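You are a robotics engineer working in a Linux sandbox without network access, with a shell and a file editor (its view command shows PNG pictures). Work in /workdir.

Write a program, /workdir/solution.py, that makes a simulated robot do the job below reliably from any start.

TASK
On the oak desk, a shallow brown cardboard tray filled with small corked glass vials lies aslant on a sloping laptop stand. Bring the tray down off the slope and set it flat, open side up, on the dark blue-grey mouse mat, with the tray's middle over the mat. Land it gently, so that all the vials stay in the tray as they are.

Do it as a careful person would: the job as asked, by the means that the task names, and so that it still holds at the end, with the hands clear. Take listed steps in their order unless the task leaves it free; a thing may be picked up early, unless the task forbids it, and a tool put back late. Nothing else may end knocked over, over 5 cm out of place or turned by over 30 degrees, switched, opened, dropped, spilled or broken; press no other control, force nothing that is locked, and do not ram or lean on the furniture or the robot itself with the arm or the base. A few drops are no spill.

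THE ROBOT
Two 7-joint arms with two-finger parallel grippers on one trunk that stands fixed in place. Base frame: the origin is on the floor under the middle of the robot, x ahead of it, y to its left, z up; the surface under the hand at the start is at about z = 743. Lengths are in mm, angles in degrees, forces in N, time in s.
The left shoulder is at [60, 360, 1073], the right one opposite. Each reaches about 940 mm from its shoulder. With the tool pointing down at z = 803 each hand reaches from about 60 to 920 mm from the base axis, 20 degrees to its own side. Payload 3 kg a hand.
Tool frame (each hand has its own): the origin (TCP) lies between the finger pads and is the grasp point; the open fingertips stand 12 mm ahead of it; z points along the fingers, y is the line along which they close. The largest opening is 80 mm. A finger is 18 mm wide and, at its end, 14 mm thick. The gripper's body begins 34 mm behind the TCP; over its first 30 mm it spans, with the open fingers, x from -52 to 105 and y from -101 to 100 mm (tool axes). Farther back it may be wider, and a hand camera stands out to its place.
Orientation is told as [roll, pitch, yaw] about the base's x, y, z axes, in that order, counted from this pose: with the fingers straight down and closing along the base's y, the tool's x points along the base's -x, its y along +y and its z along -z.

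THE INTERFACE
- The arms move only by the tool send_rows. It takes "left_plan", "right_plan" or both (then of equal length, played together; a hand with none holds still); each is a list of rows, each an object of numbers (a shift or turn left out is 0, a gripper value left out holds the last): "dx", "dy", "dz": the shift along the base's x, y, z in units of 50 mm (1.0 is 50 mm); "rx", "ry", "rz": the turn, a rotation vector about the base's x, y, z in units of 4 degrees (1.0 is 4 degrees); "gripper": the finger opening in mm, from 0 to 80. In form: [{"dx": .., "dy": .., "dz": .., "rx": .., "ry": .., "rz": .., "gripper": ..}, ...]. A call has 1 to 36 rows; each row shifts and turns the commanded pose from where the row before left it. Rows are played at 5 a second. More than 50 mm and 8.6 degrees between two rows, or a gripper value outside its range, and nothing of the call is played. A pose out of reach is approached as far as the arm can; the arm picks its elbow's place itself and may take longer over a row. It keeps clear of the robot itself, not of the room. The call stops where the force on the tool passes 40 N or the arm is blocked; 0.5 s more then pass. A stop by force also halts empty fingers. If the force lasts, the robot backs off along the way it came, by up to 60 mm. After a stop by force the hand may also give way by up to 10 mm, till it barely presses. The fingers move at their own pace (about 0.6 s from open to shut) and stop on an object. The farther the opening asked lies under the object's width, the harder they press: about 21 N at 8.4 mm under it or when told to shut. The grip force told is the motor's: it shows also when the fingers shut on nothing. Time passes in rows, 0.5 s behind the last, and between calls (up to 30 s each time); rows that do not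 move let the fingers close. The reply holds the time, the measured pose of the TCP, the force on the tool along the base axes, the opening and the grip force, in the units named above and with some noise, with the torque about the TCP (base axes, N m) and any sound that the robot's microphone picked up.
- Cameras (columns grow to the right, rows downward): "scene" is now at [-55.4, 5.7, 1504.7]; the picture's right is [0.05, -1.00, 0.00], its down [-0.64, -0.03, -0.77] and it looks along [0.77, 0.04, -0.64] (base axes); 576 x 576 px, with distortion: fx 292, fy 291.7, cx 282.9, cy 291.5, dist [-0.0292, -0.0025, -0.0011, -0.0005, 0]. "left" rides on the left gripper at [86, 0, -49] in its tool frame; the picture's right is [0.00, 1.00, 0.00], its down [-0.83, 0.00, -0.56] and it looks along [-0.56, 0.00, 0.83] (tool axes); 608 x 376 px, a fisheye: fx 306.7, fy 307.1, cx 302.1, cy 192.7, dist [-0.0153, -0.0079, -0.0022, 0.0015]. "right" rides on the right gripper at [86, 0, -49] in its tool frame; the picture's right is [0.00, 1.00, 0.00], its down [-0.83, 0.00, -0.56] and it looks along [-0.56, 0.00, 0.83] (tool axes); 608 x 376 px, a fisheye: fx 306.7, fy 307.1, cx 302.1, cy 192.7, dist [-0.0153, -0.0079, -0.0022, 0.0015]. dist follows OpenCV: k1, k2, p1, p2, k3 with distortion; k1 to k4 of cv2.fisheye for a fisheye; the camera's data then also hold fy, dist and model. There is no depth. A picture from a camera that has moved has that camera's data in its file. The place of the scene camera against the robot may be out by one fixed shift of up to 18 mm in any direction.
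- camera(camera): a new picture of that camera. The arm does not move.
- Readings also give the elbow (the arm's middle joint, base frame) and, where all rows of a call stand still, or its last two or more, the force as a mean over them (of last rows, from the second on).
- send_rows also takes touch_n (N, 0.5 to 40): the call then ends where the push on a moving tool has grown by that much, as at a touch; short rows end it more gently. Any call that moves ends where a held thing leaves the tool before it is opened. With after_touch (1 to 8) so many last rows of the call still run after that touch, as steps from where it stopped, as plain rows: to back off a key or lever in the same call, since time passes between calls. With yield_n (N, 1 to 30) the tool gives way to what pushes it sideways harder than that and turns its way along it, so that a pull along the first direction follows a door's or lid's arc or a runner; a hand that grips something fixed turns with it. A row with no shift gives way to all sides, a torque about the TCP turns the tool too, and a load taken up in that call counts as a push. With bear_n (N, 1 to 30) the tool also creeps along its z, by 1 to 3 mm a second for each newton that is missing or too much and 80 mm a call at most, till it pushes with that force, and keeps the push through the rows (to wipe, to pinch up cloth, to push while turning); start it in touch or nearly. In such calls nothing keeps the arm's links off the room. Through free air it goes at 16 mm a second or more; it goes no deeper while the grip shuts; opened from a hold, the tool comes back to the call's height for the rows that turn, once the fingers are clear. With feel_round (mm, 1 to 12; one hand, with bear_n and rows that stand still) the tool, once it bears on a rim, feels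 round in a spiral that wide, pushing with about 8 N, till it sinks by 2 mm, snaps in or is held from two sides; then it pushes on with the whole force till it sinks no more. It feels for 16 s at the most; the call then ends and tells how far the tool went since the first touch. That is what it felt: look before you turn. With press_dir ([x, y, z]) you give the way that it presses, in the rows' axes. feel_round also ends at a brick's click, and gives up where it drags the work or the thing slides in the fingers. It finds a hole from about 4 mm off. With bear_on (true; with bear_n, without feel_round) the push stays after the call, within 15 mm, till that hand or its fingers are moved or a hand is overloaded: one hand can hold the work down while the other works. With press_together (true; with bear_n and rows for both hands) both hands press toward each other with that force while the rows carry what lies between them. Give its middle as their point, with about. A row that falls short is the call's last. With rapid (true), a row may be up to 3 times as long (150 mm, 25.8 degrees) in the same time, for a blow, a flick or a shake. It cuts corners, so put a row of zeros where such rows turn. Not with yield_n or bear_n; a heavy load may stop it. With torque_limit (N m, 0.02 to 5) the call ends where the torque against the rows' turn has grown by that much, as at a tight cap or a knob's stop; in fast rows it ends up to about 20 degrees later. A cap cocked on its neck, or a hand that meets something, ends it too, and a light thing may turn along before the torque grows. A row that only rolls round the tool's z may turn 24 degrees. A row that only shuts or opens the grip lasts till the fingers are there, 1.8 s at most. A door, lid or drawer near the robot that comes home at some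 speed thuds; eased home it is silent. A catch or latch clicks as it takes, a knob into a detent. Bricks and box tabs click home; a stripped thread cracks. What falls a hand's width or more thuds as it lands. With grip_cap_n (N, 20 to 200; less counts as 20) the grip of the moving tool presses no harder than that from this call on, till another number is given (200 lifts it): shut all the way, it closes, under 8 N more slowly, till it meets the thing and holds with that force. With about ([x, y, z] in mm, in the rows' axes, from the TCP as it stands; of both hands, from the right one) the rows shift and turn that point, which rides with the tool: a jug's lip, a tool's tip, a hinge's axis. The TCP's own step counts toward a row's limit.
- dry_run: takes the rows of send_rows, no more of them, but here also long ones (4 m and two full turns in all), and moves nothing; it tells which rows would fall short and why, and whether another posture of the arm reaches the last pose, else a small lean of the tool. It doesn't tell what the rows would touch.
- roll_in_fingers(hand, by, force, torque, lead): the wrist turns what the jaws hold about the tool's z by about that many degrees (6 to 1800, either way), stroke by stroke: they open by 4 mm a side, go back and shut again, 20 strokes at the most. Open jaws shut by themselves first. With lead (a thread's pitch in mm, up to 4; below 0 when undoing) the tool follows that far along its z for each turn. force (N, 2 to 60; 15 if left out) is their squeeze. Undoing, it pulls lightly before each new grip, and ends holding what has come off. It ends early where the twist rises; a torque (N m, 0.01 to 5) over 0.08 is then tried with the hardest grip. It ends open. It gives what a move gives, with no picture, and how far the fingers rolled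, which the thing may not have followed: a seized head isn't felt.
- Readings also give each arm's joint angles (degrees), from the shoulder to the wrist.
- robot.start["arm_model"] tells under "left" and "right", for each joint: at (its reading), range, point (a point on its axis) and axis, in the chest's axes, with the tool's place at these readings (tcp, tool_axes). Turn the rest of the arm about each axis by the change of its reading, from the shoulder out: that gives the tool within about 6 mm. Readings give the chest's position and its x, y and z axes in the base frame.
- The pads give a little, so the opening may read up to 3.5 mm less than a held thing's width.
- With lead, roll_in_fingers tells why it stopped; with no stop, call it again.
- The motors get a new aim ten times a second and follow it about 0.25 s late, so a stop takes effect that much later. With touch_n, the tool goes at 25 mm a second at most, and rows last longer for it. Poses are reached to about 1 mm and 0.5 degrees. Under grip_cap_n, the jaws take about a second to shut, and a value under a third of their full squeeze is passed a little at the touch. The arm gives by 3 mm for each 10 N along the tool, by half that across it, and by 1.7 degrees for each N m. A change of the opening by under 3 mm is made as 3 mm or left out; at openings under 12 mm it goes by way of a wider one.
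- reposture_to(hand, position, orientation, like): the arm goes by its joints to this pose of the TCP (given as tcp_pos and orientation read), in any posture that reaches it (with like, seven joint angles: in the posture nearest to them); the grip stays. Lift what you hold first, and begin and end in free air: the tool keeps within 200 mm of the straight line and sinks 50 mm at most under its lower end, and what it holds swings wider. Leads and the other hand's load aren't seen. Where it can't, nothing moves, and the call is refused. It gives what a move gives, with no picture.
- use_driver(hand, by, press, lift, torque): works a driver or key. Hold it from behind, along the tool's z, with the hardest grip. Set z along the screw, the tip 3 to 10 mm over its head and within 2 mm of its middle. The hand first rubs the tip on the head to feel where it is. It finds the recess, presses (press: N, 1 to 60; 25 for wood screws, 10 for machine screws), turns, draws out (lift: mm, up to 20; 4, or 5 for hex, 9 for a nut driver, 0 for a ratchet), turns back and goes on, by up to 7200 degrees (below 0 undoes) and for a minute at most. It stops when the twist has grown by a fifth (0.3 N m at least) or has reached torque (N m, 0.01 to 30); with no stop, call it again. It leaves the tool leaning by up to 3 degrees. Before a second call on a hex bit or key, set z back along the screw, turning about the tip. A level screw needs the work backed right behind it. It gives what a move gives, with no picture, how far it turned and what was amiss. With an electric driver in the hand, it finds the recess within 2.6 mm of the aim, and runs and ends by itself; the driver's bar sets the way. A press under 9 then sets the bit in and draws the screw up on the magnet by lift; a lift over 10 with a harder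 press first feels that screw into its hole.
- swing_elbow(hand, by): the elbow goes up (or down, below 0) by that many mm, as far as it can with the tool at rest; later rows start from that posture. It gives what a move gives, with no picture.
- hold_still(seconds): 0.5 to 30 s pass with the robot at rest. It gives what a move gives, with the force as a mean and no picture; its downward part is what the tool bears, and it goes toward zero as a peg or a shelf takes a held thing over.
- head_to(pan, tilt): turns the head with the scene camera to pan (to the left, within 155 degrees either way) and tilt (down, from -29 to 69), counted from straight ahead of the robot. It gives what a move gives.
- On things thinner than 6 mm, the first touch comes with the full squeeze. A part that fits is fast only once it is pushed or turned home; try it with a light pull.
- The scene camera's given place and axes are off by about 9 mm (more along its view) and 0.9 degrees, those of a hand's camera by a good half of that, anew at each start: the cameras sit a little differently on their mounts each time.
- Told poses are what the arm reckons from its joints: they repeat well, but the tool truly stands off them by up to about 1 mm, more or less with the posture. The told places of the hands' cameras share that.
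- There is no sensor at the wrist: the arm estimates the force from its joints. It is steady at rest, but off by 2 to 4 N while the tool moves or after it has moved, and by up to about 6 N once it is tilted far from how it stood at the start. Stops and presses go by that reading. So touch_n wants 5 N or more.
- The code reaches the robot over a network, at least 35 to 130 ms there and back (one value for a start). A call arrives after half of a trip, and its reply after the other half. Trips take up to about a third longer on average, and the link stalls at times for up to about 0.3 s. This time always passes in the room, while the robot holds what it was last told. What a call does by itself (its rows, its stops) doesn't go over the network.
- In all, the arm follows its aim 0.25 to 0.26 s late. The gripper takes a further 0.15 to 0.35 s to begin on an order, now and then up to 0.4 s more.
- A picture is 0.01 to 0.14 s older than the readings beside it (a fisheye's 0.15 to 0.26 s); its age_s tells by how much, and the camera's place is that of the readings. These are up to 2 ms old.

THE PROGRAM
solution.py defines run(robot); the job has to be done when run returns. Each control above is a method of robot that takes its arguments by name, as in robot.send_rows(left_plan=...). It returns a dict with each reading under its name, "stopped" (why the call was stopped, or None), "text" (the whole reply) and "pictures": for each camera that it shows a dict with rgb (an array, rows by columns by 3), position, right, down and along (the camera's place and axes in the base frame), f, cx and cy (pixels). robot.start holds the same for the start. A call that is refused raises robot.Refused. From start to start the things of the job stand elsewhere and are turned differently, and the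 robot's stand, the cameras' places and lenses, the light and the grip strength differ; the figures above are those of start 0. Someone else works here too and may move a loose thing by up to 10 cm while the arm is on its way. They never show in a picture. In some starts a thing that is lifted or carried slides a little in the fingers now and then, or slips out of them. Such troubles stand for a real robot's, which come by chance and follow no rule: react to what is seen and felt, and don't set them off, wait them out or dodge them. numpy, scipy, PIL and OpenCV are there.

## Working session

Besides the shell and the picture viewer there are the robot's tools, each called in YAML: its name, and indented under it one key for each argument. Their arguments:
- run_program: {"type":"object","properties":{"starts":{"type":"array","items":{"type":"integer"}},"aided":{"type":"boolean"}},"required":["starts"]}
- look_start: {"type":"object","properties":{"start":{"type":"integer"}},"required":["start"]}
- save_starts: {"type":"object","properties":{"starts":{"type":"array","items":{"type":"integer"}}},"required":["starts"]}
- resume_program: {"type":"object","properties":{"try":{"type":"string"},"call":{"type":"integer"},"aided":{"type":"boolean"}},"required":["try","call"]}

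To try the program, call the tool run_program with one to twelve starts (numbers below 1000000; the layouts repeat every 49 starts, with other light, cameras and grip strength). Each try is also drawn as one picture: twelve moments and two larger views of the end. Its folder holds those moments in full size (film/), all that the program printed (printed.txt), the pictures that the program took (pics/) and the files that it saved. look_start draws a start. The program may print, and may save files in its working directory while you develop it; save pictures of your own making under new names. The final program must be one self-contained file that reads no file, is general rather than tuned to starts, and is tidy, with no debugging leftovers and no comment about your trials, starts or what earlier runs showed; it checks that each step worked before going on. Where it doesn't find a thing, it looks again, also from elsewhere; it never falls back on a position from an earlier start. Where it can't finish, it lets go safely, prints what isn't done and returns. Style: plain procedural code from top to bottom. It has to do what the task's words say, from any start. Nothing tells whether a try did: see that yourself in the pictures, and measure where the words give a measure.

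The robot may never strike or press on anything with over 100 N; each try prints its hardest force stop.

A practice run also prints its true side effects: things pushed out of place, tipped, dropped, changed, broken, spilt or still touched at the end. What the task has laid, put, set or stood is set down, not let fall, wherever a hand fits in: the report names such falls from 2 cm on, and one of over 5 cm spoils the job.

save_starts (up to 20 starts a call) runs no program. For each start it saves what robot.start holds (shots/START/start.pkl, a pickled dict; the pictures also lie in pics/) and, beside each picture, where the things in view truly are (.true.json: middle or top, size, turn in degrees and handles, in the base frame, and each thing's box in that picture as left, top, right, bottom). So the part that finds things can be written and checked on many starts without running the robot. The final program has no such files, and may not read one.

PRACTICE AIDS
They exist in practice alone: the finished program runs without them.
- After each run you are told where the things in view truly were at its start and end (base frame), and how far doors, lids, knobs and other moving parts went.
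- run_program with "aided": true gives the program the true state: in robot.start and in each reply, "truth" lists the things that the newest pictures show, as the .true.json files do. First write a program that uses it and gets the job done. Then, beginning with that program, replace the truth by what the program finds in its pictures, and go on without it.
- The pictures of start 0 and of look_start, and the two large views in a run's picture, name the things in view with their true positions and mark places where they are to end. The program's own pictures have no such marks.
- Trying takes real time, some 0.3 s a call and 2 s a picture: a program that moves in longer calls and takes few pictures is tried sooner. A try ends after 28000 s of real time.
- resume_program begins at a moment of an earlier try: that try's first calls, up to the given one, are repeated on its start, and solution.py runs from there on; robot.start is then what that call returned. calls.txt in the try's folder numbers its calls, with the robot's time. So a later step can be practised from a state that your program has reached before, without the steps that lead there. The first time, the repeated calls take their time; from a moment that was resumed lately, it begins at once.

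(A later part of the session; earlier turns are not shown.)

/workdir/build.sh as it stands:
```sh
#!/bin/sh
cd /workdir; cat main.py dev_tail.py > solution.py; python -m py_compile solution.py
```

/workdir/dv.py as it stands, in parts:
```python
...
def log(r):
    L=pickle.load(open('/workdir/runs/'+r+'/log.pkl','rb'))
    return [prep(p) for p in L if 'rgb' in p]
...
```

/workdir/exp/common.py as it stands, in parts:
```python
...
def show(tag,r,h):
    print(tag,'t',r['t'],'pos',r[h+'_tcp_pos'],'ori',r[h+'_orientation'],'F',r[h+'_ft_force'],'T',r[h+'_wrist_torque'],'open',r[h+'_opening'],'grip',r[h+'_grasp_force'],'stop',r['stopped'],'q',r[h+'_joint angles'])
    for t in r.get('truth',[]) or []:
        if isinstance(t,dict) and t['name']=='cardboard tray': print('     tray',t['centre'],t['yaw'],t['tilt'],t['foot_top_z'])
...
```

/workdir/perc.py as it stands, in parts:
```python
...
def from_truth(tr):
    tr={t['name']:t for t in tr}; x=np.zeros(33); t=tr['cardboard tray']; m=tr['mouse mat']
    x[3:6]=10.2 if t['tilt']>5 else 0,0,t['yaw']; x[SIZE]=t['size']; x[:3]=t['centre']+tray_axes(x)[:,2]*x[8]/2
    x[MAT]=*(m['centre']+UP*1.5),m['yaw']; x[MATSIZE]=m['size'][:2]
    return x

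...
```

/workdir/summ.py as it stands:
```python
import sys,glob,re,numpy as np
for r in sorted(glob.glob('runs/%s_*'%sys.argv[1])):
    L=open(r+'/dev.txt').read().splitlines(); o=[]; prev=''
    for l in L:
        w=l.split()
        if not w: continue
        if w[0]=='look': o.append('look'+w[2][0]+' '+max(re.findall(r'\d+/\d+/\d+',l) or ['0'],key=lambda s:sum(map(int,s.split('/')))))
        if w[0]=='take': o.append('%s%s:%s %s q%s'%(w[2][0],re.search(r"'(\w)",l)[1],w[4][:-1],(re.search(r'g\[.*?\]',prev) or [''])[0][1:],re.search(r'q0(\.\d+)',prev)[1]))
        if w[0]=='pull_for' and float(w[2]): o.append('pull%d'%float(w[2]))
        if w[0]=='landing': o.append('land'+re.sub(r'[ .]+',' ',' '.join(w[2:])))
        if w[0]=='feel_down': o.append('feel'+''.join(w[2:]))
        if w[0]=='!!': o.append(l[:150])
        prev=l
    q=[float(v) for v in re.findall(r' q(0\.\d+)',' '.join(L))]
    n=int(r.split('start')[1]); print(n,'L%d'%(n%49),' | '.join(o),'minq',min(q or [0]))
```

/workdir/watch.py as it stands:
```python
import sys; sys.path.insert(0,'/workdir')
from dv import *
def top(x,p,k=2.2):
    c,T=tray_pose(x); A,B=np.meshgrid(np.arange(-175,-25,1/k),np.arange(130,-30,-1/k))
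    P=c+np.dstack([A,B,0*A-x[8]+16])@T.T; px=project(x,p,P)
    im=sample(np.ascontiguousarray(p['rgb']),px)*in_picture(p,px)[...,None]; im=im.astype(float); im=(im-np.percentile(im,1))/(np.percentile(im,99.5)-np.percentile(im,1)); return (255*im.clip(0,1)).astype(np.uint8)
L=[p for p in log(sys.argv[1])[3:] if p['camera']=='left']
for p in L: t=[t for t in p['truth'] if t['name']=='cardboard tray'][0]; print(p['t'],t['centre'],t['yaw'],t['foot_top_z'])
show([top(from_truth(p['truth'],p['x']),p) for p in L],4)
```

run_program:
  starts: [203,252,301]
  aided: true

```text
start 203: the program ran to its end; ended at 115 s after 55 calls; force stops 0; side effects: vial was pushed out of place; picture: runs/022_start203/film.png
truly, at the start (base frame, mm): cardboard tray middle [942.0, -251.0, 856.0], turned -174.0 degrees; mouse mat middle [520.0, -303.0, 747.0], turned -11.0 degrees; desk lamp shade middle [568.0, -705.0, 1059.0], turned to -0.0 degrees (shut -10.0, open 45.0); desk lamp upper arm middle [473.0, -735.0, 1115.0], turned to -0.0 degrees (shut -30.0, open 40.0); desk lamp lower arm middle [475.0, -735.0, 930.0], turned to -0.0 degrees (shut -30.0, open 20.0); wide monitor power button middle [685.0, -672.0, 861.0], slid to -0.0 (shut 0.0, open 3.0); desk lamp switch middle [499.0, -676.0, 783.0], turned to -0.0 degrees (shut 0.0, open 50.0); corked vial middle [805.0, -305.0, 858.0], turned -141.0 degrees; corked vial middle [854.0, -354.0, 867.0], turned -179.0 degrees; corked vial middle [842.0, -290.0, 869.0], turned -174.0 degrees; corked vial middle [818.0, -242.0, 860.0], turned -174.0 degrees; desk lamp middle [505.0, -732.0, 770.0], turned -174.0 degrees; corked vial middle [832.0, -186.0, 851.0], turned -176.0 degrees; corked vial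 middle [866.0, -286.0, 855.0], turned -162.0 degrees; corked vial middle [904.0, -349.0, 867.0], turned -179.0 degrees; corked vial middle [866.0, -237.0, 860.0], turned -174.0 degrees
truly, at the end (base frame, mm): cardboard tray middle [519.0, -303.0, 768.0], turned -164.0 degrees; desk lamp upper arm middle [473.0, -735.0, 1115.0], turned to -0.0 degrees (shut -30.0, open 40.0); desk lamp shade middle [568.0, -705.0, 1059.0], turned to -0.0 degrees (shut -10.0, open 45.0)
truly, parts that move: desk lamp shade turns from -10 (shut) to 45 (open) degrees: -0 at the start, -0 to -0 on the way, -0 at the end; desk lamp upper arm turns from -30 (shut) to 40 (open) degrees: -0 at the start, -0 to -0 on the way, -0 at the end; desk lamp lower arm turns from -30 (shut) to 20 (open) degrees: -0 at the start, -0 to -0 on the way, -0 at the end; wide monitor power button slides from 0 (shut) to 3 (open) mm: -0 at the start, -0 to -0 on the way, -0 at the end; desk lamp switch turns from 0 (shut) to 50 (open) degrees: -0 at the start, -0 to -0 on the way, -0 at the end
The tray lies flat on the mouse mat.

start 252: the program ran to its end; ended at 116 s after 57 calls; force stops 0; side effects: vial was pushed out of place; picture: runs/022_start252/film.png
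truly, at the start (base frame, mm): cardboard tray middle [942.0, -251.0, 856.0], turned -174.0 degrees; mouse mat middle [520.0, -303.0, 747.0], turned -11.0 degrees; desk lamp shade middle [568.0, -705.0, 1059.0], turned to -0.0 degrees (shut -10.0, open 45.0); desk lamp upper arm middle [473.0, -735.0, 1115.0], turned to -0.0 degrees (shut -30.0, open 40.0); desk lamp lower arm middle [475.0, -735.0, 930.0], turned to -0.0 degrees (shut -30.0, open 20.0); corked vial middle [832.0, -186.0, 851.0], turned -176.0 degrees; wide monitor power button middle [685.0, -672.0, 861.0], slid to -0.0 (shut 0.0, open 3.0); desk lamp switch middle [499.0, -676.0, 783.0], turned to -0.0 degrees (shut 0.0, open 50.0); corked vial middle [818.0, -242.0, 860.0], turned -174.0 degrees; corked vial middle [880.0, -181.0, 851.0], turned -176.0 degrees; corked vial middle [805.0, -305.0, 858.0], turned -141.0 degrees; corked vial middle [866.0, -237.0, 860.0], turned -174.0 degrees; corked vial middle [842.0, -290.0, 869.0], turned -174.0 degrees; corked vial middle [854.0, -354.0, 867.0], turned -179.0 degrees
truly, at the end (base frame, mm): cardboard tray middle [517.0, -303.0, 768.0], turned -164.0 degrees; desk lamp upper arm middle [473.0, -735.0, 1115.0], turned to -0.0 degrees (shut -30.0, open 40.0); desk lamp shade middle [568.0, -705.0, 1059.0], turned to -0.0 degrees (shut -10.0, open 45.0)
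truly, parts that move: desk lamp shade turns from -10 (shut) to 45 (open) degrees: -0 at the start, -0 to -0 on the way, -0 at the end; desk lamp upper arm turns from -30 (shut) to 40 (open) degrees: -0 at the start, -0 to -0 on the way, -0 at the end; desk lamp lower arm turns from -30 (shut) to 20 (open) degrees: -0 at the start, -0 to -0 on the way, -0 at the end; wide monitor power button slides from 0 (shut) to 3 (open) mm: -0 at the start, -0 to -0 on the way, -0 at the end; desk lamp switch turns from 0 (shut) to 50 (open) degrees: -0 at the start, -0 to -0 on the way, -0 at the end
The tray lies flat on the mouse mat.

start 301: the program ran to its end; ended at 114 s after 55 calls; force stops 0; side effects: vial was pushed out of place; picture: runs/022_start301/film.png
truly, at the start (base frame, mm): cardboard tray middle [942.0, -251.0, 856.0], turned -174.0 degrees; mouse mat middle [520.0, -303.0, 747.0], turned -11.0 degrees; desk lamp shade middle [568.0, -705.0, 1059.0], turned to -0.0 degrees (shut -10.0, open 45.0); desk lamp lower arm middle [475.0, -735.0, 930.0], turned to -0.0 degrees (shut -30.0, open 20.0); desk lamp upper arm middle [473.0, -735.0, 1115.0], turned to -0.0 degrees (shut -30.0, open 40.0); desk lamp switch middle [499.0, -676.0, 783.0], turned to -0.0 degrees (shut 0.0, open 50.0); wide monitor power button middle [685.0, -672.0, 861.0], slid to -0.0 (shut 0.0, open 3.0); desk lamp middle [505.0, -732.0, 770.0], turned -174.0 degrees; inkjet printer power button middle [278.0, -771.0, 810.0], slid to -0.0 (shut 0.0, open 3.0); inkjet printer print button middle [283.0, -821.0, 810.0], slid to -0.0 (shut 0.0, open 3.0); corked vial middle [805.0, -305.0, 858.0], turned -141.0 degrees
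truly, at the end (base frame, mm): cardboard tray middle [519.0, -305.0, 768.0], turned -164.0 degrees; desk lamp upper arm middle [473.0, -735.0, 1115.0], turned to -0.0 degrees (shut -30.0, open 40.0); desk lamp shade middle [568.0, -705.0, 1059.0], turned to -0.0 degrees (shut -10.0, open 45.0)
truly, parts that move: desk lamp shade turns from -10 (shut) to 45 (open) degrees: -0 at the start, -0 to -0 on the way, -0 at the end; desk lamp lower arm turns from -30 (shut) to 20 (open) degrees: -0 at the start, -0 to -0 on the way, -0 at the end; desk lamp upper arm turns from -30 (shut) to 40 (open) degrees: -0 at the start, -0 to -0 on the way, -0 at the end; desk lamp switch turns from 0 (shut) to 50 (open) degrees: -0 at the start, -0 to -0 on the way, -0 at the end; wide monitor power button slides from 0 (shut) to 3 (open) mm: -0 at the start, -0 to -0 on the way, -0 at the end; inkjet printer power button slides from 0 (shut) to 3 (open) mm: -0 at the start, -0 to -0 on the way, -0 at the end; inkjet printer print button slides from 0 (shut) to 3 (open) mm: -0 at the start, -0 to -0 on the way, -0 at the end
The tray lies flat on the mouse mat.
```

```bash
cd /workdir && python summ.py 022 | cut -c1-240; grep take runs/022_start*/dev.txt;  sed 's/ s send_rows//' runs/022_start203/calls.txt | sed -n 12,26p | tr '\n' ';'
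```

```text
203 L7 lookT 67/72/72 | rs:133 [0.2 0.6] q.77 | pull258 | ll:-96 [-0.3 -1.2] q.73 | land[0 0 ] spin 10 | feel[(0.5,8,163),(0.2,11,100)] minq 0.73
252 L7 lookT 74/68/73 | rs:132 [-0.2  2. ] q.72 | pull260 | ll:-97 [-0.7 -1.1] q.64 | land[0 0 ] spin 10 | feel[(2.2,6,164),(1.5,7,100)] minq 0.64
301 L7 lookT 80/67/74 | rs:131 [0.2 1.8] q.77 | pull258 | ll:-97 [-0.3 -0. ] q.72 | land[0 0 ] spin 10 | feel[(1.9,5,163),(1.8,8,100)] minq 0.7
runs/022_start203/dev.txt:take t46 right ['side', 133, 1] o4.1/40 F[-0.3 -0.4  0.8]
runs/022_start203/dev.txt:take t69 left ['low', -96, 1] o3.8/40 F[-1.4  1.1  2.5]
runs/022_start252/dev.txt:take t44 right ['side', 132, 1] o4.2/24 F[-0.8  1.   2. ]
runs/022_start252/dev.txt:take t67 left ['low', -97, 1] o3.9/22 F[0.2 0.1 0.6]
runs/022_start301/dev.txt:take t44 right ['side', 131, 1] o4.2/20 F[-1.2  0.4  0.1]
runs/022_start301/dev.txt:take t67 left ['low', -97, 1] o4.0/20 F[-0.8  1.2  1.1]
12 38.0;13 38.0 s camera;14 41.4;15 45.2;16 46.5;17 55.0;18 60.4;19 60.4 s camera;20 62.5;21 62.6 s camera;22 65.9;23 67.8;24 69.1;25 69.2 s camera;26 69.2 s camera;
```

```bash
cd /workdir && cat > watch2.py <<'E'
exec(open('watch.py').read().split('L=[p')[0])
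ims=[]
for r in sys.argv[1:]:
    L=log(r); R=[p for p in L if p['camera']=='right']; F=[p for p in L if p['camera']=='left']; S=[p for p in L if p['camera']=='scene']
    for p in (R[1],F[1],S[-2],S[-1]):
        ims.append(top(from_truth(p['truth'],L[-1]['x']),p,1.8))
show(ims,4)
E
python watch2.py 022_start203 022_start252 022_start301
```

```text
(no output)
```

View /tmp/a.png

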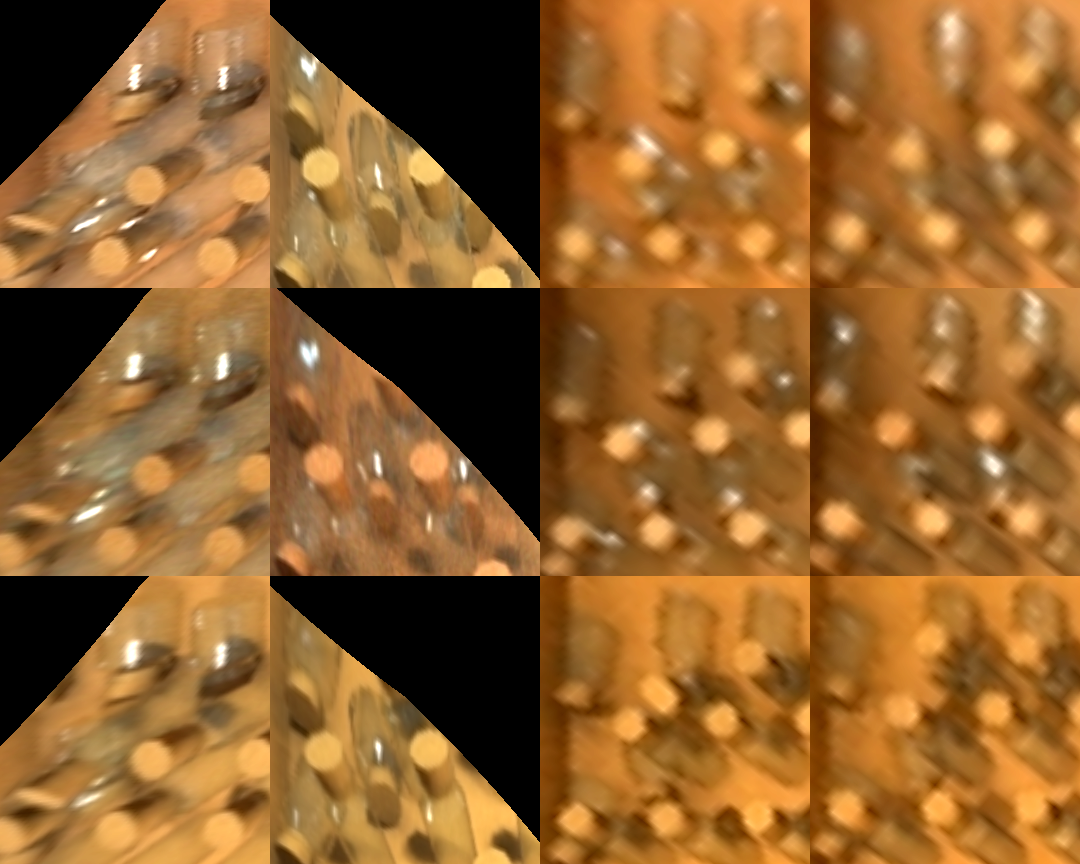

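```bash
cd /workdir; ./build.sh
```

```text
(no output)
```

run_program:
  starts: [216,217,218,219,220,221,222,224,225,226,227]

```text
start 216: the program ran to its end; ended at 111 s after 54 calls; force stops 0; side effects: none; picture: runs/023_start216/film.png
truly, at the start (base frame, mm): cardboard tray middle [968.0, -298.0, 866.0], turned -176.0 degrees; mouse mat middle [555.0, -346.0, 756.0], turned 6.0 degrees; desk lamp upper arm middle [483.0, -767.0, 1124.0], turned to -0.0 degrees (shut -30.0, open 40.0); desk lamp shade middle [580.0, -740.0, 1069.0], turned to -0.0 degrees (shut -10.0, open 45.0); desk lamp lower arm middle [486.0, -767.0, 939.0], turned to -0.0 degrees (shut -30.0, open 20.0); desk lamp switch middle [512.0, -709.0, 792.0], turned to -0.0 degrees (shut 0.0, open 50.0); inkjet printer power button middle [288.0, -797.0, 819.0], slid to -0.0 (shut 0.0, open 3.0); wide monitor power button middle [697.0, -710.0, 870.0], slid to -0.0 (shut 0.0, open 3.0); desk lamp middle [516.0, -765.0, 779.0], turned -176.0 degrees; inkjet printer print button middle [291.0, -846.0, 819.0], slid to -0.0 (shut 0.0, open 3.0)
truly, at the end (base frame, mm): cardboard tray middle [557.0, -347.0, 778.0], turned -176.0 degrees; desk lamp upper arm middle [483.0, -767.0, 1124.0], turned to -0.0 degrees (shut -30.0, open 40.0)
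truly, parts that move: desk lamp upper arm turns from -30 (shut) to 40 (open) degrees: -0 at the start, -0 to -0 on the way, -0 at the end; desk lamp shade turns from -10 (shut) to 45 (open) degrees: -0 at the start, -0 to -0 on the way, -0 at the end; desk lamp lower arm turns from -30 (shut) to 20 (open) degrees: -0 at the start, -0 to -0 on the way, -0 at the end; desk lamp switch turns from 0 (shut) to 50 (open) degrees: -0 at the start, -0 to -0 on the way, -0 at the end; inkjet printer power button slides from 0 (shut) to 3 (open) mm: -0 at the start, -0 to -0 on the way, -0 at the end; wide monitor power button slides from 0 (shut) to 3 (open) mm: -0 at the start, -0 to -0 on the way, -0 at the end; inkjet printer print button slides from 0 (shut) to 3 (open) mm: -0 at the start, -0 to -0 on the way, -0 at the end
The tray lies flat on the mouse mat.

start 217: the program ran to its end; ended at 136 s after 67 calls; force stops 0; side effects: none; picture: runs/023_start217/film.png
truly, at the start (base frame, mm): cardboard tray middle [881.0, 339.0, 866.0], turned -138.0 degrees; mouse mat middle [597.0, 45.0, 756.0], turned 57.0 degrees; desk lamp shade middle [847.0, -248.0, 1069.0], turned to -0.0 degrees (shut -10.0, open 45.0); desk lamp upper arm middle [788.0, -328.0, 1125.0], turned to -0.0 degrees (shut -30.0, open 40.0); desk lamp lower arm middle [790.0, -327.0, 940.0], turned to -0.0 degrees (shut -30.0, open 20.0); corked vial middle [765.0, 333.0, 860.0], turned -138.0 degrees; corked vial middle [797.0, 362.0, 860.0], turned -138.0 degrees; corked vial middle [788.0, 282.0, 869.0], turned -138.0 degrees; wide monitor power button middle [922.0, -152.0, 871.0], slid to -0.0 (shut 0.0, open 3.0); corked vial middle [820.0, 311.0, 869.0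], turned -138.0 degrees; corked vial middle [829.0, 390.0, 860.0], turned -138.0 degrees; desk lamp switch middle [774.0, -265.0, 792.0], turned to -0.0 degrees (shut 0.0, open 50.0); corked vial middle [852.0, 340.0, 869.0], turned -138.0 degrees; corked vial middle [832.0, 258.0, 878.0], turned -138.0 degrees; corked vial middle [861.0, 419.0, 860.0], turned -138.0 degrees; corked vial middle [864.0, 287.0, 878.0], turned -138.0 degrees
truly, at the end (base frame, mm): cardboard tray middle [596.0, 42.0, 778.0], turned -137.0 degrees; mouse mat middle [597.0, 45.0, 756.0], turned 57.0 degrees
truly, parts that move: desk lamp shade turns from -10 (shut) to 45 (open) degrees: -0 at the start, -0 to -0 on the way, -0 at the end; desk lamp upper arm turns from -30 (shut) to 40 (open) degrees: -0 at the start, -0 to -0 on the way, -0 at the end; desk lamp lower arm turns from -30 (shut) to 20 (open) degrees: -0 at the start, -0 to -0 on the way, -0 at the end; wide monitor power button slides from 0 (shut) to 3 (open) mm: -0 at the start, -0 to -0 on the way, -0 at the end; desk lamp switch turns from 0 (shut) to 50 (open) degrees: -0 at the start, -0 to -0 on the way, -0 at the end
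The tray lies flat on the mouse mat.

start 218: the program ran to its end; ended at 135 s after 67 calls; force stops 0; side effects: none; picture: runs/023_start218/film.png
truly, at the start (base frame, mm): cardboard tray middle [839.0, 350.0, 849.0], turned -134.0 degrees; mouse mat middle [627.0, 53.0, 741.0], turned -114.0 degrees; desk lamp shade middle [843.0, -238.0, 1054.0], turned to -0.0 degrees (shut -10.0, open 45.0); corked vial middle [715.0, 330.0, 842.0], turned -134.0 degrees; desk lamp upper arm middle [789.0, -322.0, 1109.0], turned to -0.0 degrees (shut -30.0, open 40.0); corked vial middle [740.0, 279.0, 851.0], turned -134.0 degrees; corked vial middle [748.0, 365.0, 842.0], turned -135.0 degrees; corked vial middle [773.0, 313.0, 851.0], turned -134.0 degrees; desk lamp lower arm middle [791.0, -321.0, 924.0], turned to -0.0 degrees (shut -30.0, open 20.0); corked vial middle [782.0, 398.0, 842.0], turned -134.0 degrees; corked vial middle [789.0, 258.0, 860.0], turned -134.0 degrees; corked vial middle [807.0, 347.0, 851.0], turned -134.0 degrees; corked vial middle [823.0, 292.0, 860.0], turned -134.0 degrees; corked vial middle [805.0, 212.0, 868.0], turned -132.0 degrees; corked vial middle [814.0, 433.0, 842.0], turned -134.0 degrees; corked vial middle [840.0, 382.0, 851.0], turned -134.0 degrees
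truly, at the end (base frame, mm): cardboard tray middle [631.0, 55.0, 762.0], turned -132.0 degrees
truly, parts that move: desk lamp shade turns from -10 (shut) to 45 (open) degrees: -0 at the start, -0 to -0 on the way, -0 at the end; desk lamp upper arm turns from -30 (shut) to 40 (open) degrees: -0 at the start, -0 to -0 on the way, -0 at the end; desk lamp lower arm turns from -30 (shut) to 20 (open) degrees: -0 at the start, -0 to -0 on the way, -0 at the end; desk lamp switch turns from 0 (shut) to 50 (open) degrees: -0 at the start, -0 to -0 on the way, -0 at the end
The tray lies flat on the mouse mat.

start 219: the program ran to its end; ended at 110 s after 51 calls; force stops 0; side effects: none; picture: runs/023_start219/film.png
truly, at the start (base frame, mm): cardboard tray middle [877.0, -172.0, 864.0], turned -174.0 degrees; mouse mat middle [572.0, -145.0, 755.0], turned -90.0 degrees; desk lamp shade middle [503.0, -626.0, 1068.0], turned to -0.0 degrees (shut -10.0, open 45.0); desk lamp upper arm middle [407.0, -656.0, 1124.0], turned to -0.0 degrees (shut -30.0, open 40.0); desk lamp lower arm middle [410.0, -655.0, 939.0], turned to -0.0 degrees (shut -30.0, open 20.0); wide monitor power button middle [619.0, -592.0, 870.0], slid to -0.0 (shut 0.0, open 3.0); desk lamp switch middle [434.0, -596.0, 792.0], turned to -0.0 degrees (shut 0.0, open 50.0); corked vial middle [762.0, -255.0, 885.0], turned -168.0 degrees; corked vial middle [789.0, -276.0, 877.0], turned -180.0 degrees; corked vial middle [767.0, -110.0, 859.0], turned -174.0 degrees; corked vial middle [778.0, -211.0, 877.0], turned -174.0 degrees; desk lamp middle [440.0, -652.0, 779.0], turned -174.0 degrees; computer mouse middle [739.0, -532.0, 772.0], turned -174.0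 degrees; corked vial middle [812.0, -242.0, 883.0], turned -173.0 degrees; corked vial middle [753.0, -163.0, 868.0], turned -174.0 degrees; corked vial middle [838.0, -271.0, 877.0], turned 179.0 degrees
truly, at the end (base frame, mm): cardboard tray middle [518.0, -122.0, 777.0], turned -174.0 degrees; desk lamp upper arm middle [407.0, -656.0, 1124.0], turned to -0.0 degrees (shut -30.0, open 40.0); desk lamp shade middle [503.0, -626.0, 1068.0], turned to -0.0 degrees (shut -10.0, open 45.0); desk lamp lower arm middle [410.0, -655.0, 939.0], turned to -0.0 degrees (shut -30.0, open 20.0)
truly, parts that move: desk lamp shade turns from -10 (shut) to 45 (open) degrees: -0 at the start, -0 to -0 on the way, -0 at the end; desk lamp upper arm turns from -30 (shut) to 40 (open) degrees: -0 at the start, -0 to -0 on the way, -0 at the end; desk lamp lower arm turns from -30 (shut) to 20 (open) degrees: -0 at the start, -0 to -0 on the way, -0 at the end; wide monitor power button slides from 0 (shut) to 3 (open) mm: -0 at the start, -0 to -0 on the way, -0 at the end; desk lamp switch turns from 0 (shut) to 50 (open) degrees: -0 at the start, -0 to -0 on the way, -0 at the end
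The tray lies flat on the mouse mat.

start 220: the program ran to its end; ended at 140 s after 67 calls; force stops 0; side effects: none; picture: runs/023_start220/film.png
truly, at the start (base frame, mm): cardboard tray middle [894.0, 303.0, 852.0], turned -139.0 degrees; mouse mat middle [594.0, 30.0, 744.0], turned 86.0 degrees; corked vial middle [769.0, 326.0, 830.0], turned -164.0 degrees; desk lamp shade middle [844.0, -283.0, 1057.0], turned to -0.0 degrees (shut -10.0, open 45.0); desk lamp upper arm middle [782.0, -362.0, 1113.0], turned to -0.0 degrees (shut -30.0, open 40.0); corked vial middle [792.0, 356.0, 828.0], turned -151.0 degrees; corked vial middle [797.0, 246.0, 857.0], turned -139.0 degrees; corked vial middle [830.0, 275.0, 857.0], turned -139.0 degrees; corked vial middle [825.0, 344.0, 835.0], turned -46.0 degrees; corked vial middle [819.0, 393.0, 826.0], turned -148.0 degrees; corked vial middle [837.0, 222.0, 865.0], turned -138.0 degrees; desk lamp lower arm middle [784.0, -360.0, 928.0], turned to -0.0 degrees (shut -30.0, open 20.0); corked vial middle [864.0, 284.0, 846.0], turned -165.0 degrees; corked vial middle [859.0, 236.0, 852.0], turned -138.0 degrees; corked vial middle [858.0, 416.0, 828.0], turned -148.0 degrees; corked vial middle [880.0, 375.0, 846.0], turned -149.0 degrees
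truly, at the end (base frame, mm): cardboard tray middle [594.0, 29.0, 764.0], turned -139.0 degrees; mouse mat middle [594.0, 30.0, 744.0], turned 86.0 degrees
truly, parts that move: desk lamp shade turns from -10 (shut) to 45 (open) degrees: -0 at the start, -0 to -0 on the way, -0 at the end; desk lamp upper arm turns from -30 (shut) to 40 (open) degrees: -0 at the start, -0 to -0 on the way, -0 at the end; desk lamp lower arm turns from -30 (shut) to 20 (open) degrees: -0 at the start, -0 to -0 on the way, -0 at the end
The tray lies flat on the mouse mat.

start 221: the program ran to its end; ended at 110 s after 54 calls; force stops 0; side effects: none; picture: runs/023_start221/film.png
truly, at the start (base frame, mm): cardboard tray middle [699.0, 302.0, 858.0], turned -128.0 degrees; mouse mat middle [438.0, 28.0, 749.0], turned 105.0 degrees; corked vial middle [575.0, 274.0, 850.0], turned -128.0 degrees; corked vial middle [604.0, 311.0, 850.0], turned -128.0 degrees; corked vial middle [633.0, 348.0, 850.0], turned -126.0 degrees; corked vial middle [609.0, 223.0, 860.0], turned -128.0 degrees; corked vial middle [638.0, 260.0, 860.0], turned -128.0 degrees; corked vial middle [661.0, 386.0, 850.0], turned -128.0 degrees; corked vial middle [683.0, 162.0, 878.0], turned -125.0 degrees; corked vial middle [667.0, 297.0, 860.0], turned -128.0 degrees; corked vial middle [662.0, 205.0, 870.0], turned -128.0 degrees; corked vial middle [696.0, 334.0, 860.0], turned -128.0 degrees; corked vial middle [691.0, 422.0, 850.0], turned -127.0 degrees; corked vial middle [691.0, 242.0, 870.0], turned -128.0 degrees; corked vial middle [725.0, 371.0, 861.0], turned -128.0 degrees; corked vial middle [709.0, 204.0, 877.0], turned -123.0 degrees
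truly, at the end (base frame, mm): cardboard tray middle [459.0, 6.0, 771.0], turned -138.0 degrees; mouse mat middle [438.0, 28.0, 749.0], turned 105.0 degrees; desk lamp upper arm middle [720.0, -372.0, 1117.0], turned to -0.0 degrees (shut -30.0, open 40.0)
truly, parts that move: desk lamp upper arm turns from -30 (shut) to 40 (open) degrees: -0 at the start, -0 to -0 on the way, -0 at the end
The tray lies flat on the mouse mat.

start 222: the program ran to its end; ended at 111 s after 56 calls; force stops 0; side effects: none; picture: runs/023_start222/film.png
truly, at the start (base frame, mm): cardboard tray middle [708.0, 287.0, 854.0], turned -128.0 degrees; mouse mat middle [514.0, -52.0, 744.0], turned 76.0 degrees; corked vial middle [648.0, 327.0, 846.0], turned -131.0 degrees; corked vial middle [619.0, 291.0, 846.0], turned -131.0 degrees; corked vial middle [647.0, 391.0, 828.0], turned -133.0 degrees; corked vial middle [591.0, 254.0, 846.0], turned -131.0 degrees; corked vial middle [684.0, 422.0, 830.0], turned -132.0 degrees; corked vial middle [678.0, 280.0, 856.0], turned -128.0 degrees; corked vial middle [646.0, 248.0, 855.0], turned -126.0 degrees; corked vial middle [707.0, 317.0, 855.0], turned -128.0 degrees; desk lamp shade middle [774.0, -298.0, 1057.0], turned to -0.0 degrees (shut -10.0, open 45.0); corked vial middle [735.0, 353.0, 855.0], turned -128.0 degrees; corked vial middle [618.0, 207.0, 855.0], turned -126.0 degrees; corked vial middle [709.0, 462.0, 829.0], turned -132.0 degrees; corked vial middle [726.0, 266.0, 864.0], turned -128.0 degrees; corked vial middle [762.0, 391.0, 855.0], turned -128.0 degrees
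truly, at the end (base frame, mm): cardboard tray middle [516.0, -52.0, 767.0], turned -128.0 degrees; mouse mat middle [514.0, -52.0, 744.0], turned 76.0 degrees; desk lamp upper arm middle [729.0, -388.0, 1113.0], turned to -0.0 degrees (shut -30.0, open 40.0)
truly, parts that move: desk lamp shade turns from -10 (shut) to 45 (open) degrees: -0 at the start, -0 to -0 on the way, -0 at the end; desk lamp upper arm turns from -30 (shut) to 40 (open) degrees: -0 at the start, -0 to -0 on the way, -0 at the end; desk lamp lower arm turns from -30 (shut) to 20 (open) degrees: -0 at the start, -0 to -0 on the way, -0 at the end; desk lamp switch turns from 0 (shut) to 50 (open) degrees: -0 at the start, -0 to -0 on the way, -0 at the end
The tray lies flat on the mouse mat.

start 224: the program ran to its end; ended at 215 s after 100 calls; force stops 0; side effects: laptop stand was pushed out of place; picture: runs/023_start224/film.png
truly, at the start (base frame, mm): cardboard tray middle [841.0, 320.0, 852.0], turned -136.0 degrees; mouse mat middle [563.0, 32.0, 742.0], turned 65.0 degrees; corked vial middle [703.0, 331.0, 827.0], turned -140.0 degrees; corked vial middle [737.0, 361.0, 827.0], turned -140.0 degrees; corked vial middle [746.0, 255.0, 853.0], turned -136.0 degrees; corked vial middle [770.0, 392.0, 827.0], turned -140.0 degrees; corked vial middle [778.0, 286.0, 853.0], turned -136.0 degrees; corked vial middle [801.0, 332.0, 850.0], turned -151.0 degrees; corked vial middle [803.0, 424.0, 827.0], turned -140.0 degrees; corked vial middle [792.0, 233.0, 862.0], turned -136.0 degrees; corked vial middle [812.0, 296.0, 845.0], turned -161.0 degrees; corked vial middle [805.0, 191.0, 869.0], turned -138.0 degrees; desk lamp lower arm middle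 [773.0, -349.0, 926.0], turned to -0.0 degrees (shut -30.0, open 20.0); corked vial middle [834.0, 364.0, 850.0], turned -148.0 degrees; desk lamp switch middle [755.0, -288.0, 778.0], turned to -0.0 degrees (shut 0.0, open 50.0); corked vial middle [826.0, 252.0, 852.0], turned -160.0 degrees
truly, at the end (base frame, mm): cardboard tray middle [565.0, 32.0, 765.0], turned -136.0 degrees; mouse mat middle [563.0, 32.0, 742.0], turned 65.0 degrees
truly, parts that move: desk lamp lower arm turns from -30 (shut) to 20 (open) degrees: -0 at the start, -0 to -0 on the way, -0 at the end; desk lamp switch turns from 0 (shut) to 50 (open) degrees: -0 at the start, -0 to -0 on the way, -0 at the end
Trouble: the tray is not where it was
Trouble: the tray is not where it was
Trouble: the tray is not where it was
The tray lies flat on the mouse mat.

start 225: the program ran to its end; ended at 111 s after 56 calls; force stops 0; side effects: none; picture: runs/023_start225/film.png
truly, at the start (base frame, mm): cardboard tray middle [771.0, 142.0, 854.0], turned -142.0 degrees; mouse mat middle [456.0, -49.0, 744.0], turned 32.0 degrees; corked vial middle [650.0, 150.0, 845.0], turned -141.0 degrees; corked vial middle [684.0, 176.0, 845.0], turned -141.0 degrees; corked vial middle [717.0, 203.0, 845.0], turned -141.0 degrees; corked vial middle [729.0, 18.0, 873.0], turned -133.0 degrees; corked vial middle [751.0, 230.0, 845.0], turned -141.0 degrees; corked vial middle [769.0, 8.0, 866.0], turned -147.0 degrees; corked vial middle [706.0, 120.0, 856.0], turned -142.0 degrees; corked vial middle [672.0, 93.0, 856.0], turned -142.0 degrees; corked vial middle [719.0, 62.0, 865.0], turned -142.0 degrees; corked vial middle [740.0, 146.0, 856.0], turned -142.0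 degrees; corked vial middle [785.0, 257.0, 845.0], turned -141.0 degrees; desk lamp shade middle [698.0, -441.0, 1057.0], turned to -0.0 degrees (shut -10.0, open 45.0); corked vial middle [774.0, 173.0, 856.0], turned -142.0 degrees; corked vial middle [764.0, 52.0, 872.0], turned -123.0 degrees
truly, at the end (base frame, mm): cardboard tray middle [456.0, -52.0, 767.0], turned -141.0 degrees; desk lamp upper arm middle [634.0, -518.0, 1113.0], turned to -0.0 degrees (shut -30.0, open 40.0); desk lamp shade middle [698.0, -441.0, 1057.0], turned to -0.0 degrees (shut -10.0, open 45.0)
truly, parts that move: desk lamp shade turns from -10 (shut) to 45 (open) degrees: -0 at the start, -0 to -0 on the way, -0 at the end; desk lamp upper arm turns from -30 (shut) to 40 (open) degrees: -0 at the start, -0 to -0 on the way, -0 at the end
The tray lies flat on the mouse mat.

start 226: the program ran to its end; ended at 110 s after 55 calls; force stops 0; side effects: none; picture: runs/023_start226/film.png
truly, at the start (base frame, mm): cardboard tray middle [752.0, 220.0, 856.0], turned -136.0 degrees; mouse mat middle [447.0, -52.0, 746.0], turned -10.0 degrees; corked vial middle [669.0, 239.0, 848.0], turned -140.0 degrees; corked vial middle [698.0, 271.0, 848.0], turned -139.0 degrees; corked vial middle [615.0, 257.0, 828.0], turned -157.0 degrees; corked vial middle [692.0, 191.0, 858.0], turned -136.0 degrees; corked vial middle [723.0, 220.0, 857.0], turned -136.0 degrees; corked vial middle [648.0, 192.0, 840.0], turned -159.0 degrees; corked vial middle [749.0, 255.0, 856.0], turned -144.0 degrees; corked vial middle [712.0, 323.0, 831.0], turned -141.0 degrees; corked vial middle [781.0, 280.0, 857.0], turned -139.0 degrees; corked vial middle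 [737.0, 169.0, 866.0], turned -136.0 degrees; corked vial middle [743.0, 352.0, 831.0], turned -141.0 degrees; corked vial middle [767.0, 198.0, 866.0], turned -136.0 degrees; corked vial middle [706.0, 139.0, 866.0], turned -136.0 degrees; corked vial middle [798.0, 227.0, 866.0], turned -136.0 degrees
truly, at the end (base frame, mm): cardboard tray middle [450.0, -54.0, 769.0], turned -136.0 degrees; mouse mat middle [447.0, -52.0, 746.0], turned -10.0 degrees; desk lamp upper arm middle [675.0, -450.0, 1115.0], turned to -0.0 degrees (shut -30.0, open 40.0)
truly, parts that move: desk lamp upper arm turns from -30 (shut) to 40 (open) degrees: -0 at the start, -0 to -0 on the way, -0 at the end
The tray lies flat on the mouse mat.

start 227: the program ran to its end; ended at 139 s after 67 calls; force stops 0; side effects: none; picture: runs/023_start227/film.png
truly, at the start (base frame, mm): cardboard tray middle [885.0, 318.0, 858.0], turned -139.0 degrees; mouse mat middle [645.0, 77.0, 748.0], turned -133.0 degrees; desk lamp shade middle [841.0, -268.0, 1061.0], turned to -0.0 degrees (shut -10.0, open 45.0); corked vial middle [770.0, 314.0, 851.0], turned -141.0 degrees; desk lamp upper arm middle [780.0, -348.0, 1117.0], turned to -0.0 degrees (shut -30.0, open 40.0)
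truly, at the end (base frame, mm): cardboard tray middle [645.0, 78.0, 771.0], turned -138.0 degrees
truly, parts that move: desk lamp shade turns from -10 (shut) to 45 (open) degrees: -0 at the start, -0 to -0 on the way, -0 at the end; desk lamp upper arm turns from -30 (shut) to 40 (open) degrees: -0 at the start, -0 to -0 on the way, -0 at the end; desk lamp lower arm turns from -30 (shut) to 20 (open) degrees: -0 at the start, -0 to -0 on the way, -0 at the end; desk lamp switch turns from 0 (shut) to 50 (open) degrees: -0 at the start, -0 to -0 on the way, -0 at the end
The tray lies flat on the mouse mat.
```

```bash
cd /workdir && python summ.py 023 | sed -E 's/ \[\] / /g' | cut -c1-260
```

```text
216 L20 lookT 72/68/60 | rs:124  q.67 | pull252 | ll:-16  q.77 | land[0 0 ] spin 0 | feel[(-0.8,6,162),(0.2,10,87)] minq 0.6
217 L21 lookT 62/68/62 | ls:-57  q.78 | pull159 | rs:127  q.57 | ll:-109  q.75 | land[0 0 ] spin 0 | feel[(2.8,9,127),(0.3,8,139)] minq 0.54
218 L22 lookT 67/51/66 | ls:-50  q.67 | pull126 | rs:134  q.60 | ll:-123  q.67 | land[0 0 ] spin 0 | feel[(1.2,8,118),(-0.7,6,135)] minq 0.6
219 L23 lookT 70/64/71 | rs:131  q.71 | pull186 | ll:-127  q.68 | land[ 50 -30 ] spin 0 | feel[(7.6,5,169),(-1.6,8,111)] minq 0.65
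220 L24 lookT 71/66/69 | ls:-68  q.75 | pull142 | rs:116  q.61 | ll:-112  q.68 | land[0 0 ] spin 0 | feel[(2.1,8,130),(0.5,6,134)] minq 0.6
221 L25 lookT 69/68/67 | rs:144  q.73 | ll:-122  q.69 | land[-0 30 ] spin -10 | feel[(2.1,2,155),(-1.4,12,162)] minq 0.63
222 L26 lookT 82/76/63 | rs:117  q.63 | ll:-120  q.73 | land[0 0 ] spin 0 | feel[(2.0,10,144),(1.2,8,151)] minq 0.62
224 L28 lookT 68/64/51 | ls:-62  q.68 | pull113 | !! t56 the tray is not where it was ['<module>', 'run', 'run', 'take_with_both_hands', 'take'] "t: 56.5\nleft_tcp_pos: [597.8, 171.4, 853.8]\nleft_ori | !! t58 the tray is not where it was ['<module>', 'run', '
225 L29 lookT 75/77/59 | rs:146  q.69 | ll:-108  q.74 | land[0 0 ] spin 0 | feel[(-0.9,10,158),(0.7,11,158)] minq 0.62
226 L30 lookT 74/73/57 | rs:120  q.65 | ll:-105  q.72 | land[0 0 ] spin 0 | feel[(1.4,6,158),(0.8,5,157)] minq 0.61
227 L31 lookT 81/72/68 | ls:-57  q.70 | pull156 | rs:127  q.65 | ll:-106  q.72 | land[0 0 ] spin 0 | feel[(1.4,6,113),(-0.2,6,129)] minq 0.61
```

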